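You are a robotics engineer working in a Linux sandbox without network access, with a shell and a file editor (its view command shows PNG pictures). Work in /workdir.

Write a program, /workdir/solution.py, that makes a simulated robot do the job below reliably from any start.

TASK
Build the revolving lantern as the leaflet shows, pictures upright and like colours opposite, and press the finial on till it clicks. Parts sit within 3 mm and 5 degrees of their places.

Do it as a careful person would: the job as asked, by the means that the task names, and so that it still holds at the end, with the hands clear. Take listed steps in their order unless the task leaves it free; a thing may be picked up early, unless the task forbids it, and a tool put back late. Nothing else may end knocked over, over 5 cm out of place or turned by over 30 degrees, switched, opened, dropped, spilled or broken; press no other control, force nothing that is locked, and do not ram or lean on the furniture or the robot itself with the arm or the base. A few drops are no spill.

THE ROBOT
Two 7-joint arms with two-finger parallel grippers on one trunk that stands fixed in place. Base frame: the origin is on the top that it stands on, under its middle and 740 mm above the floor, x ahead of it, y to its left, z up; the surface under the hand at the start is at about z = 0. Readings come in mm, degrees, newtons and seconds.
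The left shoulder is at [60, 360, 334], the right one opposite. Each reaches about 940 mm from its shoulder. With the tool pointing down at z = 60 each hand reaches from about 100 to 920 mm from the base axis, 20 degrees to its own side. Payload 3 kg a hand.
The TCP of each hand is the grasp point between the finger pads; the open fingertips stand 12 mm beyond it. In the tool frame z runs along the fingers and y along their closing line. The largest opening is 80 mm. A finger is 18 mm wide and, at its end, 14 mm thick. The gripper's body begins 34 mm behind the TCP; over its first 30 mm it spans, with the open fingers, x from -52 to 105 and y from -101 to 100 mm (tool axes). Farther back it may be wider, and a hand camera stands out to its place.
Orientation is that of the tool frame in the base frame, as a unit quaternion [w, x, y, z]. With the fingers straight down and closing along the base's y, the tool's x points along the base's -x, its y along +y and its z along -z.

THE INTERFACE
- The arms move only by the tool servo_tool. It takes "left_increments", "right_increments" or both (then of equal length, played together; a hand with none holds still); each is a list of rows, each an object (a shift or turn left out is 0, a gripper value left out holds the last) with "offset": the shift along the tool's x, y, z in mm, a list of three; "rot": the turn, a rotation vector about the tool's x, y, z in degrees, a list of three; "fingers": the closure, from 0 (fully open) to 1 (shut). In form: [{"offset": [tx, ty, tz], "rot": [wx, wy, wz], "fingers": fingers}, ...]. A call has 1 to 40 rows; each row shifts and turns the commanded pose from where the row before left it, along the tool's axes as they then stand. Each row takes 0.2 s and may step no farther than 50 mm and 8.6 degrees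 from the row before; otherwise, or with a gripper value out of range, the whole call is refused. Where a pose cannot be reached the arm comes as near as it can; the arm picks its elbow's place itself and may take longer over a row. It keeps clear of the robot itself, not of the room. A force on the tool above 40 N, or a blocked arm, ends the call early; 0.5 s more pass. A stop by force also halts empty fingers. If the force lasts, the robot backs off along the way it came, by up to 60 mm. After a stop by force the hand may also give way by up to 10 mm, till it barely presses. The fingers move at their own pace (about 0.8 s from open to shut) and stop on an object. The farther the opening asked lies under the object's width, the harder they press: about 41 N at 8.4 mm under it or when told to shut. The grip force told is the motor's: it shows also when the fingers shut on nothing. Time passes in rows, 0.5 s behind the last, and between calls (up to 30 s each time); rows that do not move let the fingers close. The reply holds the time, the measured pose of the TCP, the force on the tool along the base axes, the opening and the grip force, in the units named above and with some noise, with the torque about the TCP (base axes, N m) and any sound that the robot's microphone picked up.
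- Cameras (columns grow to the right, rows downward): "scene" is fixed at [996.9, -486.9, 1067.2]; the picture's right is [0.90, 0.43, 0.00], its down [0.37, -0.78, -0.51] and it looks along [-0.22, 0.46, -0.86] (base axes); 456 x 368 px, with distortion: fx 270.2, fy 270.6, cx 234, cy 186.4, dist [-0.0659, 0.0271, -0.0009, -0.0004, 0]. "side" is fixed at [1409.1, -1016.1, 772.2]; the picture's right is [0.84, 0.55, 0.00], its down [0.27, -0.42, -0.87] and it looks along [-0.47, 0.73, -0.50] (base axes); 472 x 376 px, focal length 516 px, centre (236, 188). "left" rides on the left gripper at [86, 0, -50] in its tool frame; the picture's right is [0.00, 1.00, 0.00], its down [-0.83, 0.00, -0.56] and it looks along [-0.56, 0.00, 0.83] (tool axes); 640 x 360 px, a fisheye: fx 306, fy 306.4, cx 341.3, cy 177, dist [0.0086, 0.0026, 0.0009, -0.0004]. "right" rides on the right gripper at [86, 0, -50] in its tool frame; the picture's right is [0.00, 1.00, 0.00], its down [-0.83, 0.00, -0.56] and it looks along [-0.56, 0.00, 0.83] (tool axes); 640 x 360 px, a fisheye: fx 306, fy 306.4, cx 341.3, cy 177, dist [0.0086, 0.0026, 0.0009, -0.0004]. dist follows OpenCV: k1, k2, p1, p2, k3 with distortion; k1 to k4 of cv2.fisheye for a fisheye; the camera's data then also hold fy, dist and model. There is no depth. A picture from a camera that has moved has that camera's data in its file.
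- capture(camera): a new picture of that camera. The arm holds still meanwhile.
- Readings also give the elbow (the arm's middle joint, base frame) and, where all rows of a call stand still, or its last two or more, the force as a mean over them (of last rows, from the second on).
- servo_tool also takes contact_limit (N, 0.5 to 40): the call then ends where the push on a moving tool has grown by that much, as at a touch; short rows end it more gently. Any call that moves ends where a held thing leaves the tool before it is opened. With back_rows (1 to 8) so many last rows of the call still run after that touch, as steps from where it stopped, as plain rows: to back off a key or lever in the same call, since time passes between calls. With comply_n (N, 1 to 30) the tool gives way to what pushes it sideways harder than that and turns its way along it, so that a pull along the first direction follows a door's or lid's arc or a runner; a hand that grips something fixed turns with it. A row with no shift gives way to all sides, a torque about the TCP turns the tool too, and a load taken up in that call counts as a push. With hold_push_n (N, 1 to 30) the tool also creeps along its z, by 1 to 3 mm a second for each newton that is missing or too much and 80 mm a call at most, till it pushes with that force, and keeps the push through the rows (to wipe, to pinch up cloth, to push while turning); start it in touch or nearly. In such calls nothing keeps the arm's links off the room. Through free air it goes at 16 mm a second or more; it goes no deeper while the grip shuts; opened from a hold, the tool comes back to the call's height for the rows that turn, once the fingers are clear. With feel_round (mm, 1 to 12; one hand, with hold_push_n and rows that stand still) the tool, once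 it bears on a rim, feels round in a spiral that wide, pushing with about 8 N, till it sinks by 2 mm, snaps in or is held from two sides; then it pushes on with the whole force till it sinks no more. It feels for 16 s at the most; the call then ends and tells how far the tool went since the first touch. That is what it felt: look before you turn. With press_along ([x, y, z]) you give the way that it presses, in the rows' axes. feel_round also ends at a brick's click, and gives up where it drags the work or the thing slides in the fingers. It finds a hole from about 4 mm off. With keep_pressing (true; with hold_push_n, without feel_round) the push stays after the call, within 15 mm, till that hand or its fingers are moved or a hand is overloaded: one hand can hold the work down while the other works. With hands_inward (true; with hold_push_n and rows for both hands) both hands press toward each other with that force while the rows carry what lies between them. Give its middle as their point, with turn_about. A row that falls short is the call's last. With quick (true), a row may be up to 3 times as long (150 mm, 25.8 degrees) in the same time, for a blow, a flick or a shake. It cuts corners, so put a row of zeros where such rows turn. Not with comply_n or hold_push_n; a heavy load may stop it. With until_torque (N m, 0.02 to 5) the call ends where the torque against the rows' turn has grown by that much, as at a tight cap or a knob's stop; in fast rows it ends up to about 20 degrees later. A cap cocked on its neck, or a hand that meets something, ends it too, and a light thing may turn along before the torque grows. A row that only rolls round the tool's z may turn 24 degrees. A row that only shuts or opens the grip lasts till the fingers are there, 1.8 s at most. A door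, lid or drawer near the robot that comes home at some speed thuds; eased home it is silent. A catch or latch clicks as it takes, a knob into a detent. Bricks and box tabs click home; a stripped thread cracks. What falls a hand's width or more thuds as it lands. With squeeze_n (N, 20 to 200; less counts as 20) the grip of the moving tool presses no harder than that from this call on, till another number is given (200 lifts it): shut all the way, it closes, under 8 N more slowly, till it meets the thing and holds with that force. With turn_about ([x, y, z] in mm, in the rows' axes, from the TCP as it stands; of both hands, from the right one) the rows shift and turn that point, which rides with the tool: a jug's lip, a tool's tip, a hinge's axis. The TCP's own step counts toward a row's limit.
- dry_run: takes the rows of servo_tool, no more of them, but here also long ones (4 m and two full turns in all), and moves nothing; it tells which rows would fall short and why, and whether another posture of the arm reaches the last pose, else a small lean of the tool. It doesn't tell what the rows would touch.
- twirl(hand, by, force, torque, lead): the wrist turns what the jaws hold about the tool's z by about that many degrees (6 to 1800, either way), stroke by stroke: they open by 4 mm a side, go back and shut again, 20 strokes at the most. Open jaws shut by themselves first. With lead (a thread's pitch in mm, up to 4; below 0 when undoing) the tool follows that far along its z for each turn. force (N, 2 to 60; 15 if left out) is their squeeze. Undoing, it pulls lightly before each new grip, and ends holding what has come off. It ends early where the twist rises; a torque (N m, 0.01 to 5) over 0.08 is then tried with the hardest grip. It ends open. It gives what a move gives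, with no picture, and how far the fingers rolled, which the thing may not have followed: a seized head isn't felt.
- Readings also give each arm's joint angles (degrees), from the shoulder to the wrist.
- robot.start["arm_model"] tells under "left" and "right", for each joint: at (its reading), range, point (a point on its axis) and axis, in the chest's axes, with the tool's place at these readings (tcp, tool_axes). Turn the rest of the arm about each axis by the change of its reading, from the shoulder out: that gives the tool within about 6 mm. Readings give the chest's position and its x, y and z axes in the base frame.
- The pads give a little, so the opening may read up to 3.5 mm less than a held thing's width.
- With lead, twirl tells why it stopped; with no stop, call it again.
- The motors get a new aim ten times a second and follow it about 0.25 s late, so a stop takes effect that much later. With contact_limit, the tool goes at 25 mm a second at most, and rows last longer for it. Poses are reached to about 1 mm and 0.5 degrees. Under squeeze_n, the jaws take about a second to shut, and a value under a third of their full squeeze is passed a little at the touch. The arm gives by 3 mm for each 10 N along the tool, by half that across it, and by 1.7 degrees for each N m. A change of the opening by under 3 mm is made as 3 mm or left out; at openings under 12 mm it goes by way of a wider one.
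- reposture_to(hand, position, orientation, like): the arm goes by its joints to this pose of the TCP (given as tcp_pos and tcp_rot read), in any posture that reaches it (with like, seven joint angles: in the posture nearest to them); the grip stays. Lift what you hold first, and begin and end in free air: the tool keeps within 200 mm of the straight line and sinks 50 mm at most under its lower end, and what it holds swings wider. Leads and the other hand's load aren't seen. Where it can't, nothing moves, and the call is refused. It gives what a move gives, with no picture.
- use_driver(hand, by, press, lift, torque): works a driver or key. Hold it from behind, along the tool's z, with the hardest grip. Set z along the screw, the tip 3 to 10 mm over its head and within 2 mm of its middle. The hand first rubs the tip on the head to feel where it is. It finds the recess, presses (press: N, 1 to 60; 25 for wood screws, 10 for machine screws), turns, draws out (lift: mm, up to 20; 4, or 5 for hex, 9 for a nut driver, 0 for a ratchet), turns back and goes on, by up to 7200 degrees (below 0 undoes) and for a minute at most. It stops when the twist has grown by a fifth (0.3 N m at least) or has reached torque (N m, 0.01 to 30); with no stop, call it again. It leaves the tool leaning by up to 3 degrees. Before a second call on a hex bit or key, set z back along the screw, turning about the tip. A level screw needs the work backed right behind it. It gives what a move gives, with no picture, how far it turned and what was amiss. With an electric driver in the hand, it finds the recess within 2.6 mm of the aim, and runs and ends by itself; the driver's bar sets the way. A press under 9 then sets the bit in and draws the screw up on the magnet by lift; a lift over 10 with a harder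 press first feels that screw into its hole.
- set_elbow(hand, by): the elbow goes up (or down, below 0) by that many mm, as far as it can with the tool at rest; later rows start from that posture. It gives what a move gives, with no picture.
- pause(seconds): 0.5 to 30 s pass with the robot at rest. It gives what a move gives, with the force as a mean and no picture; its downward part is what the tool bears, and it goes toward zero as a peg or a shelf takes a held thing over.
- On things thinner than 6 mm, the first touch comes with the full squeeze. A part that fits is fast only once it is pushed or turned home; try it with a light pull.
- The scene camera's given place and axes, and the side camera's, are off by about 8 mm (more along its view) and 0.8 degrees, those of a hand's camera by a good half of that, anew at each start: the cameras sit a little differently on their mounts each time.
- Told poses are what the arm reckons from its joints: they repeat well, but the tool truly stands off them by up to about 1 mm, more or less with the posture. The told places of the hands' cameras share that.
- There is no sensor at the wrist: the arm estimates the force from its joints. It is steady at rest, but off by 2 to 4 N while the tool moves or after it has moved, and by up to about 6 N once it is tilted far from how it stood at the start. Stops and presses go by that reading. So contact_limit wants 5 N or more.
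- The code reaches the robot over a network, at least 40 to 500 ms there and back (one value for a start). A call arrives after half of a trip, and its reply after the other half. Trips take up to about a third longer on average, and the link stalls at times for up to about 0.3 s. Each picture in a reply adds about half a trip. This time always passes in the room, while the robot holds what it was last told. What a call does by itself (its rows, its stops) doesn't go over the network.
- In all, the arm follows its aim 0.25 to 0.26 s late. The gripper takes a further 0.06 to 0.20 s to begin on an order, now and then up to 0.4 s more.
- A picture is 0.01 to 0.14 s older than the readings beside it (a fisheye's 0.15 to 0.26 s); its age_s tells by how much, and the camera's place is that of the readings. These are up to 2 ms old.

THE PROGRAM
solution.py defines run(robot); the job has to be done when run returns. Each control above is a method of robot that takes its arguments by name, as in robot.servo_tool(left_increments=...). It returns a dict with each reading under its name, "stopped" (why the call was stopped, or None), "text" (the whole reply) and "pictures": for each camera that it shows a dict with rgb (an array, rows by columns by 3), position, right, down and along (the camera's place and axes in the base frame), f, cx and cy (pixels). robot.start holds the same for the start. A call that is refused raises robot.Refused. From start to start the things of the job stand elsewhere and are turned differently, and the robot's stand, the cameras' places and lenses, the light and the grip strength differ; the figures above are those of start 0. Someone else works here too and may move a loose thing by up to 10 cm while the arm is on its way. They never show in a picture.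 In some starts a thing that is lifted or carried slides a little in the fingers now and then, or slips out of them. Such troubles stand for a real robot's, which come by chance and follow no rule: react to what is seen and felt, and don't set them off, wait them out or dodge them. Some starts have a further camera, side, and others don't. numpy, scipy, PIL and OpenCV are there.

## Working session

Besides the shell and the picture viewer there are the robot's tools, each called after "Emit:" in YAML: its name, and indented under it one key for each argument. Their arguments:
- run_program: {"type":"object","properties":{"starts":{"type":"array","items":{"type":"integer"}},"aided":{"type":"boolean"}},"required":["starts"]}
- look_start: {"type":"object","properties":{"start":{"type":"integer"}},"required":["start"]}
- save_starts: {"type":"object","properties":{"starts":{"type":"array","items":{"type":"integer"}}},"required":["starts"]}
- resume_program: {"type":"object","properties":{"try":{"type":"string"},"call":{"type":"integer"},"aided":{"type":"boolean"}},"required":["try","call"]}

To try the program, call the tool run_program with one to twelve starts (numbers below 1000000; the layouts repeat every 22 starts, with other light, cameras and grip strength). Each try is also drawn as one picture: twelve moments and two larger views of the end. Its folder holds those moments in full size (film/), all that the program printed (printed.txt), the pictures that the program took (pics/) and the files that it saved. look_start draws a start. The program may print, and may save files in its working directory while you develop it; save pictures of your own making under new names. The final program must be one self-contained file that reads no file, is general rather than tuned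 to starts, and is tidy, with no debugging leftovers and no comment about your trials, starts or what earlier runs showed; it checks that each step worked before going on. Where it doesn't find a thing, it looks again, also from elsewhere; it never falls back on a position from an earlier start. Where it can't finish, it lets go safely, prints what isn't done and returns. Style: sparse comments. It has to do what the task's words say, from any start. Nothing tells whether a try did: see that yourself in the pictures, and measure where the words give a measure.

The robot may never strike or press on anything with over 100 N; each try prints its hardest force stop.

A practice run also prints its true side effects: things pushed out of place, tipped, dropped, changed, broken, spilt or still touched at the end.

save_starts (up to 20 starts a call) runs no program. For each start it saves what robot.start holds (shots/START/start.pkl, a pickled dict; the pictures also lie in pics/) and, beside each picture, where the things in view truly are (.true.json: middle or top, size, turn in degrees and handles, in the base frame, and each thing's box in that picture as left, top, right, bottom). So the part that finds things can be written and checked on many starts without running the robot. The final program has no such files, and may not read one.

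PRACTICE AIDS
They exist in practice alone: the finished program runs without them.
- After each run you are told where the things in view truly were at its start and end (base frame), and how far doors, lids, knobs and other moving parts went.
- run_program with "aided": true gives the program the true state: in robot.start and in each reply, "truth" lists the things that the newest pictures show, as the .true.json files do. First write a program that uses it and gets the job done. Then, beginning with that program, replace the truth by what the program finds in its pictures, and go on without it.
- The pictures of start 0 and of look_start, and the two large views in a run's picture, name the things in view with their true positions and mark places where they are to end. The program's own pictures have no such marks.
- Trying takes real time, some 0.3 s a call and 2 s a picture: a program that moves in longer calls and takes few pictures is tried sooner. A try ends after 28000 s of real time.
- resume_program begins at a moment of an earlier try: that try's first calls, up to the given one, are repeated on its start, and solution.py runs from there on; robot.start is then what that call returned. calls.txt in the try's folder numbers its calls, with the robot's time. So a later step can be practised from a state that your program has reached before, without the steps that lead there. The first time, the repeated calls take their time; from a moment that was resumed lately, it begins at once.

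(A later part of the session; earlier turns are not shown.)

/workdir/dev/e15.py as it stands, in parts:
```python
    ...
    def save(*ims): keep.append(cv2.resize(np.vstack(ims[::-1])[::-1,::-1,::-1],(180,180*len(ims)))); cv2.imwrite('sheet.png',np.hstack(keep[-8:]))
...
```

Emit:
run_program:
  starts: [125,138,139,140]

```text
start 125: the program ran to its end; ended at 1013 s after 669 calls; force stops 0; side effects: none; picture: runs/076_start125/film.png
truly, at the start (base frame, mm): lantern base middle [617.0, -154.0, 11.0], turned 112.0 degrees; lantern light middle [819.0, 7.0, 9.0], turned -92.0 degrees; spindle middle [727.0, -8.0, 47.0], turned 91.0 degrees; paper drum middle [875.0, 158.0, 36.0], turned 42.0 degrees; grooved post middle [727.0, 32.0, 73.0], turned 91.0 degrees; grooved post middle [726.0, 72.0, 73.0], turned 91.0 degrees; grooved post middle [725.0, 112.0, 73.0], turned 91.0 degrees; grooved post middle [725.0, 152.0, 73.0], turned 91.0 degrees; yellow lantern panel middle [843.0, 327.0, 63.0], turned 100.0 degrees; pink lantern panel middle [810.0, 321.0, 63.0], turned 100.0 degrees; yellow lantern panel middle [772.0, 314.0, 63.0], turned 100.0 degrees; pink lantern panel middle [735.0, 307.0, 63.0], turned 100.0 degrees; top frame middle [820.0, -532.0, 14.0], turned -151.0 degrees; lantern roof middle [816.0, -187.0, 31.0], turned -116.0 degrees; finial middle [820.0, -58.0, 9.0], turned 89.0 degrees; xylophone leaflet middle [559.0, 280.0, 133.0], turned -90.0 degrees
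truly, at the end (base frame, mm): lantern base middle [617.0, -154.0, 11.0], turned 112.0 degrees; lantern light middle [618.0, -154.0, 27.0], turned -70.0 degrees; spindle middle [618.0, -154.0, 65.0], turned 80.0 degrees; paper drum middle [618.0, -154.0, 87.0], turned -44.0 degrees; grooved post middle [647.0, -85.0, 73.0], turned 112.0 degrees; grooved post middle [588.0, -223.0, 73.0], turned 112.0 degrees; grooved post middle [687.0, -183.0, 73.0], turned 112.0 degrees; grooved post middle [549.0, -125.0, 73.0], turned 22.0 degrees; yellow lantern panel middle [638.0, -204.0, 73.0], turned -158.0 degrees; pink lantern panel middle [569.0, -175.0, 73.0], turned -68.0 degrees; yellow lantern panel middle [598.0, -105.0, 73.0], turned -158.0 degrees; pink lantern panel middle [667.0, -134.0, 73.0], turned 112.0 degrees; top frame middle [618.0, -154.0, 134.0], turned -158.0 degrees; lantern roof middle [617.0, -154.0, 163.0], turned -158.0 degrees; finial middle [617.0, -154.0, 201.0], turned -84.0 degrees; lantern leaflet middle [578.0, -486.0, 133.0], turned 93.0 degrees
The lantern is built.

start 138: the program ran to its end; ended at 394 s after 225 calls; force stops 0; side effects: none; picture: runs/076_start138/film.png
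truly, at the start (base frame, mm): lantern base middle [654.0, 48.0, 11.0], turned 61.0 degrees; lantern light middle [859.0, -20.0, 9.0], turned -86.0 degrees; spindle middle [731.0, 197.0, 47.0], turned 90.0 degrees; paper drum middle [835.0, 261.0, 36.0], turned -163.0 degrees; grooved post middle [731.0, 237.0, 73.0], turned 90.0 degrees; grooved post middle [730.0, 277.0, 73.0], turned 90.0 degrees; grooved post middle [730.0, 317.0, 73.0], turned 90.0 degrees; grooved post middle [730.0, 357.0, 73.0], turned 90.0 degrees; yellow lantern panel middle [849.0, 464.0, 63.0], turned 99.0 degrees; pink lantern panel middle [816.0, 459.0, 63.0], turned 99.0 degrees; yellow lantern panel middle [778.0, 452.0, 63.0], turned 99.0 degrees; pink lantern panel middle [741.0, 446.0, 63.0], turned 99.0 degrees; top frame middle [771.0, -359.0, 14.0], turned 98.0 degrees; lantern roof middle [778.0, -159.0, 31.0], turned 89.0 degrees; finial middle [862.0, 88.0, 9.0], turned -146.0 degrees; xylophone leaflet middle [559.0, 430.0, 133.0], turned -90.0 degrees
truly, at the end (base frame, mm): lantern base middle [654.0, 48.0, 11.0], turned 61.0 degrees; lantern light middle [654.0, 47.0, 27.0], turned 154.0 degrees; spindle middle [585.0, 90.0, 19.0], turned 63.0 degrees; paper drum middle [835.0, 261.0, 36.0], turned -163.0 degrees; grooved post middle [736.0, 239.0, 73.0], turned 92.0 degrees; grooved post middle [733.0, 279.0, 73.0], turned 92.0 degrees; grooved post middle [732.0, 319.0, 73.0], turned 92.0 degrees; grooved post middle [730.0, 359.0, 73.0], turned 93.0 degrees; yellow lantern panel middle [849.0, 464.0, 63.0], turned 99.0 degrees; pink lantern panel middle [816.0, 459.0, 63.0], turned 99.0 degrees; yellow lantern panel middle [778.0, 452.0, 63.0], turned 99.0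 degrees; pink lantern panel middle [741.0, 446.0, 63.0], turned 99.0 degrees; top frame middle [771.0, -359.0, 14.0], turned 98.0 degrees; lantern roof middle [778.0, -159.0, 31.0], turned 89.0 degrees; finial middle [758.0, -42.0, 9.0], turned -114.0 degrees; xylophone leaflet middle [559.0, 430.0, 133.0], turned -90.0 degrees
Not finished, since the spindle is nowhere to be seen. Not built in: spindle, drum, post, panel, frame, roof, finial.

start 139: the program ran to its end; ended at 1036 s after 713 calls; force stops 0; side effects: none; picture: runs/076_start139/film.png
truly, at the start (base frame, mm): lantern base middle [584.0, -95.0, 11.0], turned 8.0 degrees; lantern light middle [890.0, 124.0, 9.0], turned -115.0 degrees; spindle middle [701.0, 46.0, 47.0], turned 89.0 degrees; paper drum middle [911.0, -147.0, 36.0], turned -145.0 degrees; grooved post middle [702.0, 86.0, 73.0], turned 89.0 degrees; grooved post middle [703.0, 126.0, 73.0], turned 89.0 degrees; grooved post middle [703.0, 166.0, 73.0], turned 89.0 degrees; grooved post middle [704.0, 206.0, 73.0], turned 89.0 degrees; yellow lantern panel middle [872.0, 308.0, 63.0], turned 86.0 degrees; pink lantern panel middle [839.0, 310.0, 63.0], turned 86.0 degrees; yellow lantern panel middle [801.0, 312.0, 63.0], turned 86.0 degrees; pink lantern panel middle [763.0, 315.0, 63.0], turned 86.0 degrees; top frame middle [751.0, -462.0, 18.0], turned 64.0 degrees; lantern roof middle [751.0, -154.0, 31.0], turned 98.0 degrees; finial middle [776.0, 1.0, 9.0], turned -17.0 degrees; gift box leaflet middle [551.0, 720.0, 133.0], turned 90.0 degrees
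truly, at the end (base frame, mm): lantern base middle [586.0, -95.0, 11.0], turned 8.0 degrees; lantern light middle [587.0, -95.0, 27.0], turned -128.0 degrees; paper drum middle [587.0, -96.0, 87.0], turned -33.0 degrees; grooved post middle [526.0, -50.0, 73.0], turned 95.0 degrees; grooved post middle [631.0, -35.0, 73.0], turned 6.0 degrees; grooved post middle [540.0, -155.0, 73.0], turned -176.0 degrees; grooved post middle [645.0, -141.0, 73.0], turned 98.0 degrees; yellow lantern panel middle [579.0, -42.0, 73.0], turned 8.0 degrees; pink lantern panel middle [638.0, -89.0, 73.0], turned 98.0 degrees; yellow lantern panel middle [593.0, -148.0, 73.0], turned 7.0 degrees; pink lantern panel middle [533.0, -103.0, 73.0], turned 98.0 degrees; top frame middle [586.0, -95.0, 134.0], turned 98.0 degrees; lantern roof middle [587.0, -94.0, 163.0], turned 8.0 degrees; finial middle [587.0, -94.0, 201.0], turned -156.0 degrees; lantern leaflet middle [541.0, -445.0, 133.0], turned 90.0 degrees; trestle middle [404.0, -418.0, 70.0], turned -90.0 degrees
The lantern is built.

start 140: the program ran to its end; ended at 1387 s after 844 calls; force stops 0; side effects: none; picture: runs/076_start140/film.png
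truly, at the start (base frame, mm): lantern base middle [622.0, 99.0, 11.0], turned -119.0 degrees; lantern light middle [808.0, 253.0, 9.0], turned 117.0 degrees; spindle middle [706.0, 237.0, 47.0], turned 86.0 degrees; paper drum middle [837.0, 93.0, 36.0], turned -167.0 degrees; grooved post middle [709.0, 277.0, 73.0], turned 86.0 degrees; grooved post middle [712.0, 317.0, 73.0], turned 86.0 degrees; grooved post middle [715.0, 357.0, 73.0], turned 86.0 degrees; grooved post middle [718.0, 397.0, 73.0], turned 86.0 degrees; yellow lantern panel middle [897.0, 400.0, 63.0], turned 92.0 degrees; pink lantern panel middle [863.0, 398.0, 63.0], turned 92.0 degrees; yellow lantern panel middle [825.0, 397.0, 63.0], turned 92.0 degrees; pink lantern panel middle [787.0, 395.0, 63.0], turned 92.0 degrees; top frame middle [779.0, -351.0, 14.0], turned 159.0 degrees; lantern roof middle [796.0, -88.0, 31.0], turned 95.0 degrees; finial middle [749.0, 46.0, 9.0], turned 131.0 degrees; lantern leaflet middle [551.0, -288.0, 133.0], turned 89.0 degrees
truly, at the end (base frame, mm): lantern base middle [623.0, 99.0, 11.0], turned -119.0 degrees; lantern light middle [623.0, 100.0, 27.0], turned 73.0 degrees; spindle middle [623.0, 99.0, 65.0], turned -107.0 degrees; paper drum middle [623.0, 99.0, 87.0], turned 166.0 degrees; grooved post middle [551.0, 78.0, 73.0], turned 150.0 degrees; grooved post middle [602.0, 171.0, 73.0], turned 151.0 degrees; grooved post middle [644.0, 27.0, 73.0], turned 61.0 degrees; grooved post middle [695.0, 120.0, 73.0], turned -30.0 degrees; yellow lantern panel middle [669.0, 73.0, 73.0], turned 61.0 degrees; pink lantern panel middle [597.0, 52.0, 73.0], turned -29.0 degrees; yellow lantern panel middle [577.0, 124.0, 73.0], turned 61.0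 degrees; pink lantern panel middle [649.0, 146.0, 73.0], turned 151.0 degrees; top frame middle [623.0, 99.0, 134.0], turned 151.0 degrees; lantern roof middle [623.0, 99.0, 163.0], turned 151.0 degrees; finial middle [623.0, 99.0, 201.0], turned 77.0 degrees; xylophone leaflet middle [559.0, 480.0, 133.0], turned -90.0 degrees
The lantern is built.
```

```bash
cd /workdir; ls runs/076_start138 runs/076_start138/pics | head -100; cat /tmp/t92a.txt /tmp/t92b.txt
```

```text
runs/076_start138:
calls.txt
film
film.png
pics
printed.txt
solution.py

runs/076_start138/pics:
000_left.json
000_left.png
000_right.json
000_right.png
000_scene.json
000_scene.png
000_side.json
000_side.png
016_right.json
016_right.png
021_right.json
021_right.png
026_right.json
026_right.png
030_right.json
030_right.png
035_right.json
035_right.png
038_right.json
038_right.png
049_left.json
049_left.png
054_left.json
054_left.png
059_left.json
059_left.png
062_left.json
062_left.png
067_left.json
067_left.png
071_left.json
071_left.png
083_left.json
083_left.png
103_left.json
103_left.png
108_left.json
108_left.png
114_right.json
114_right.png
118_left.json
118_left.png
123_left.json
123_left.png
140_left.json
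140_left.png
141_right.json
141_right.png
144_left.json
144_left.png
146_right.json
146_right.png
150_left.json
150_left.png
151_right.json
151_right.png
155_left.json
155_left.png
156_right.json
156_right.png
166_left.json
166_left.png
181_left.json
181_left.png
199_left.json
199_left.png
200_right.json
200_right.png
203_left.json
203_left.png
204_right.json
204_right.png
209_left.json
209_left.png
210_right.json
210_right.png
214_left.json
214_left.png
215_right.json
215_right.png
219_left.json
219_left.png
220_right.json
220_right.png
225_left.json
225_left.png
237_left.json
237_left.png
241_left.json
241_left.png
245_right.json
0 073_start131 panel#0 was True [856. 111.   1.] now True [856.2 111.4   1.1] [ 0.91  0.42 -0.01] 0.86  17s
2 073_start131 panel#3 was True [601. -18.   2.] now True [601.4 -18.5   1.8] [-0.97 -0.26  0.  ] 0.84  14s
8 074_start10 panel#3 was True [651. -51.  63.] now True [650.9 -51.3  62.5] [ 0.53 -0.85 -0.  ] 0.6  12s
10 074_start10 panel#2 was True [927.  48.   2.] now True [927.4  48.4   1.5] [0.81 0.59 0.01] 0.87  17s
16 074_start4 panel#0 was True [766. 100.  20.] now True [766.3  99.7  19.6] [ 0.6  -0.78 -0.18] 0.87  17s
18 074_start4 panel#0 was True [798. 127.  15.] now True [798.6 127.2  14.8] [ 0.77 -0.62 -0.16] 0.85  49s
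20 074_start4 panel#1 was False [810. 344. 132.] now True [785.  340.8  68.4] [-0.44 -0.07  0.89] 0.63  37s
26 074_start6 panel#0 was True [814. 301.  54.] now True [814.4 301.1  54.3] [-0.  0.  1.] 0.71  13s
28 074_start6 panel#2 was True [656. 165.  12.] now True [656.4 164.7  12.5] [0.55 0.81 0.2 ] 0.83  26s
30 074_start6 panel#1 was True [752. 342.  19.] now True [752.2 342.4  19.1] [-1.   -0.02 -0.  ] 0.8  19s
1 073_start131 panel#3 was True [730.  -1. 129.] now True [730.2  -0.6 128.8] [ 0.11 -0.99  0.  ] 0.71  17s
7 074_start10 panel#0 was True [825. 215.  54.] now True [824.9 214.9  54. ] [-0.02  0.    1.  ] 0.78  13s
9 074_start10 panel#1 was True [762.  19.  14.] now True [761.6  18.9  14.4] [-0.41 -0.91  0.1 ] 0.74  19s
17 074_start4 panel#0 was True [783. 111.  17.] now True [782.5 111.1  16.6] [ 0.69 -0.7  -0.15] 0.8  22s
19 074_start4 panel#3 was True [752. 227.  24.] now True [752.5 226.7  24.2] [0.8  0.59 0.03] 0.74  21s
27 074_start6 panel#0 was True [864. 266.   1.] now True [863.6 266.    1.3] [ 0.69  0.72 -0.01] 0.94  17s
29 074_start6 panel#2 was True [631. 169.   4.] now True [630.7 168.9   3.8] [0.51 0.86 0.01] 0.77  21s
```

View /workdir/runs/076_start138/film.png

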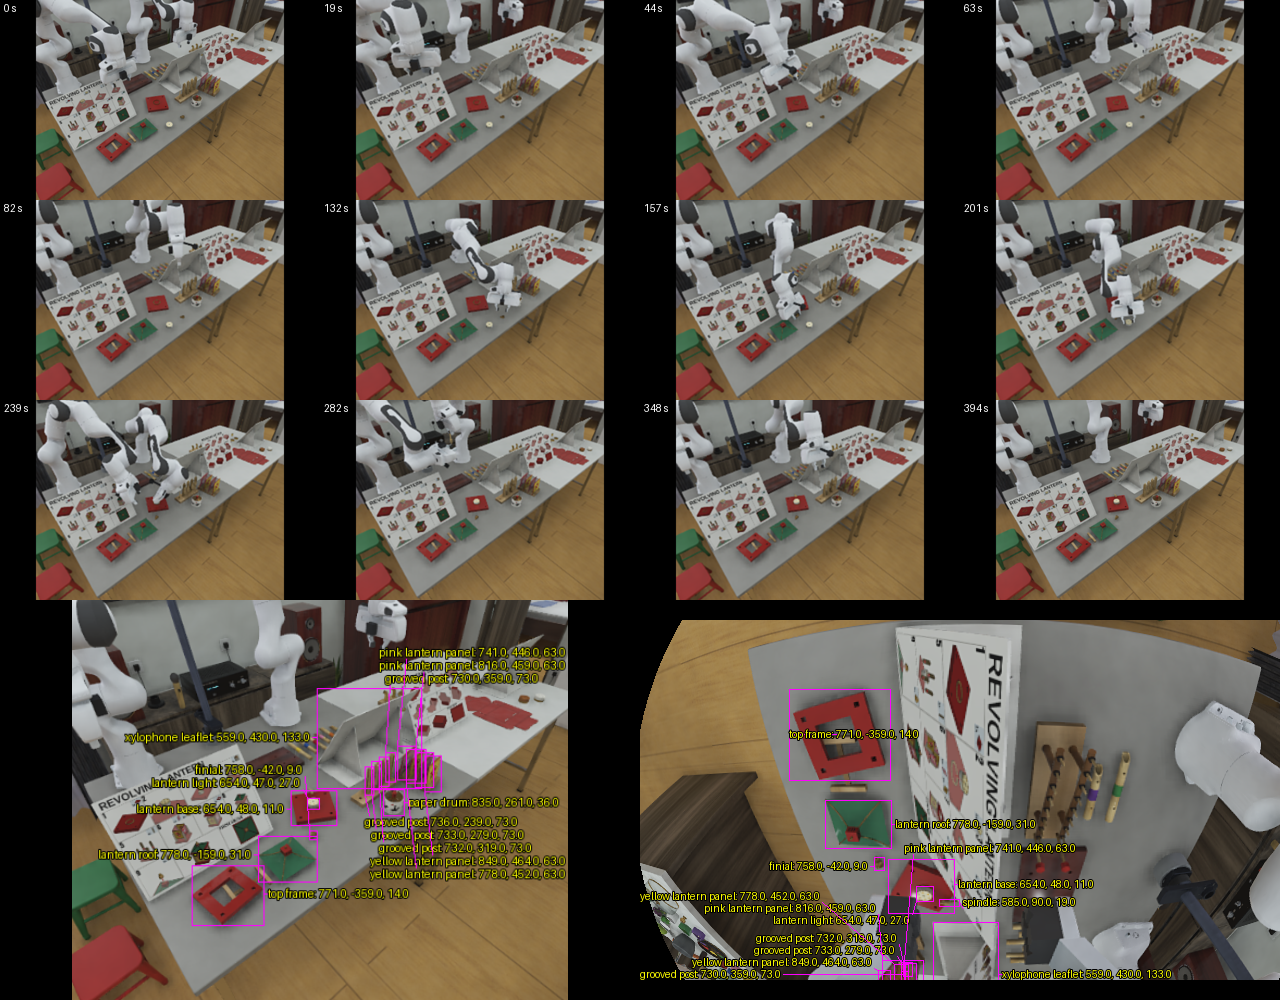

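```bash
cd /workdir; sed -n 125,230p runs/076_start138/calls.txt | cut -c1-260; ls runs/076_start138/pics | grep png | tail -22
```

```text
125 230.7 s capture
126 233.0 s servo_tool
127 234.6 s servo_tool
128 235.8 s pause
129 236.1 s capture
130 236.4 s capture
131 239.1 s servo_tool
132 241.2 s reposture_to
133 243.7 s reposture_to
134 245.0 s reposture_to
135 246.9 s reposture_to
136 248.8 s reposture_to
137 249.9 s reposture_to
138 251.1 s pause
139 251.4 s capture
140 253.1 s servo_tool
141 255.0 s servo_tool
142 256.3 s servo_tool
143 258.1 s servo_tool
144 259.5 s servo_tool
145 261.1 s servo_tool
146 263.1 s reposture_to
147 265.8 s reposture_to
148 267.7 s reposture_to
149 269.3 s reposture_to
150 270.5 s reposture_to
151 271.8 s pause
152 272.0 s capture
153 275.8 s servo_tool
154 277.2 s servo_tool
155 278.5 s servo_tool
156 280.6 s servo_tool
157 281.9 s reposture_to
158 284.9 s reposture_to
159 287.1 s reposture_to
160 288.9 s reposture_to
161 292.2 s reposture_to
162 294.3 s reposture_to
163 297.2 s reposture_to
164 299.0 s reposture_to
165 300.1 s reposture_to
166 301.6 s reposture_to
167 302.9 s pause
168 303.1 s capture
169 303.5 s capture
170 305.8 s servo_tool
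171 307.0 s pause
172 307.2 s capture
173 307.6 s capture
174 310.1 s servo_tool
175 312.0 s servo_tool
176 313.2 s pause
177 313.6 s capture
178 314.0 s capture
179 316.4 s servo_tool
180 317.6 s servo_tool
181 318.8 s pause
182 319.1 s capture
183 319.4 s capture
184 321.7 s servo_tool
185 323.3 s servo_tool
186 324.5 s pause
187 324.8 s capture
188 325.2 s capture
189 326.9 s servo_tool
190 329.1 s servo_tool
191 330.3 s pause
192 330.6 s capture
193 332.8 s reposture_to
194 334.0 s reposture_to
195 336.1 s reposture_to
196 338.2 s reposture_to
197 340.3 s reposture_to
198 342.3 s reposture_to
199 344.2 s reposture_to
200 346.1 s reposture_to
201 348.0 s reposture_to
202 349.2 s pause
203 349.4 s capture
204 351.6 s reposture_to
205 353.5 s reposture_to
206 354.7 s pause
207 354.9 s capture
208 357.4 s reposture_to
209 359.5 s reposture_to
210 360.7 s pause
211 360.9 s capture
212 363.2 s reposture_to
213 365.2 s reposture_to
214 366.5 s pause
215 366.7 s capture
216 369.4 s reposture_to
217 371.4 s reposture_to
218 372.6 s pause
219 372.8 s capture
220 375.4 s reposture_to
221 377.6 s reposture_to
222 378.8 s pause
223 379.0 s capture
224 392.2 s reposture_to
225 394.4 s reposture_to
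151_right.png
155_left.png
156_right.png
166_left.png
181_left.png
199_left.png
200_right.png
203_left.png
204_right.png
209_left.png
210_right.png
214_left.png
215_right.png
219_left.png
220_right.png
225_left.png
237_left.png
241_left.png
245_right.png
250_right.png
254_left.png
258_left.png
```

```bash
cd /workdir; python - <<'E'
from PIL import Image
n=['166_left','181_left','199_left','200_right','203_left','204_right','209_left','210_right','214_left','215_right','219_left','220_right']
ims=[Image.open(f'runs/076_start138/pics/{x}.png') for x in n]
W=Image.new('RGB',(640*3,360*4))
for i,m in enumerate(ims): W.paste(m,(i%3*640,i//3*360))
W.save('view/m138.png')
n=['225_left','237_left','241_left','245_right','250_right','254_left','258_left']
ims=[Image.open(f'runs/076_start138/pics/{x}.png') for x in n]
W=Image.new('RGB',(640*3,360*3))
for i,m in enumerate(ims): W.paste(m,(i%3*640,i//3*360))
W.save('view/m138b.png')
E
```

```text
(no output)
```

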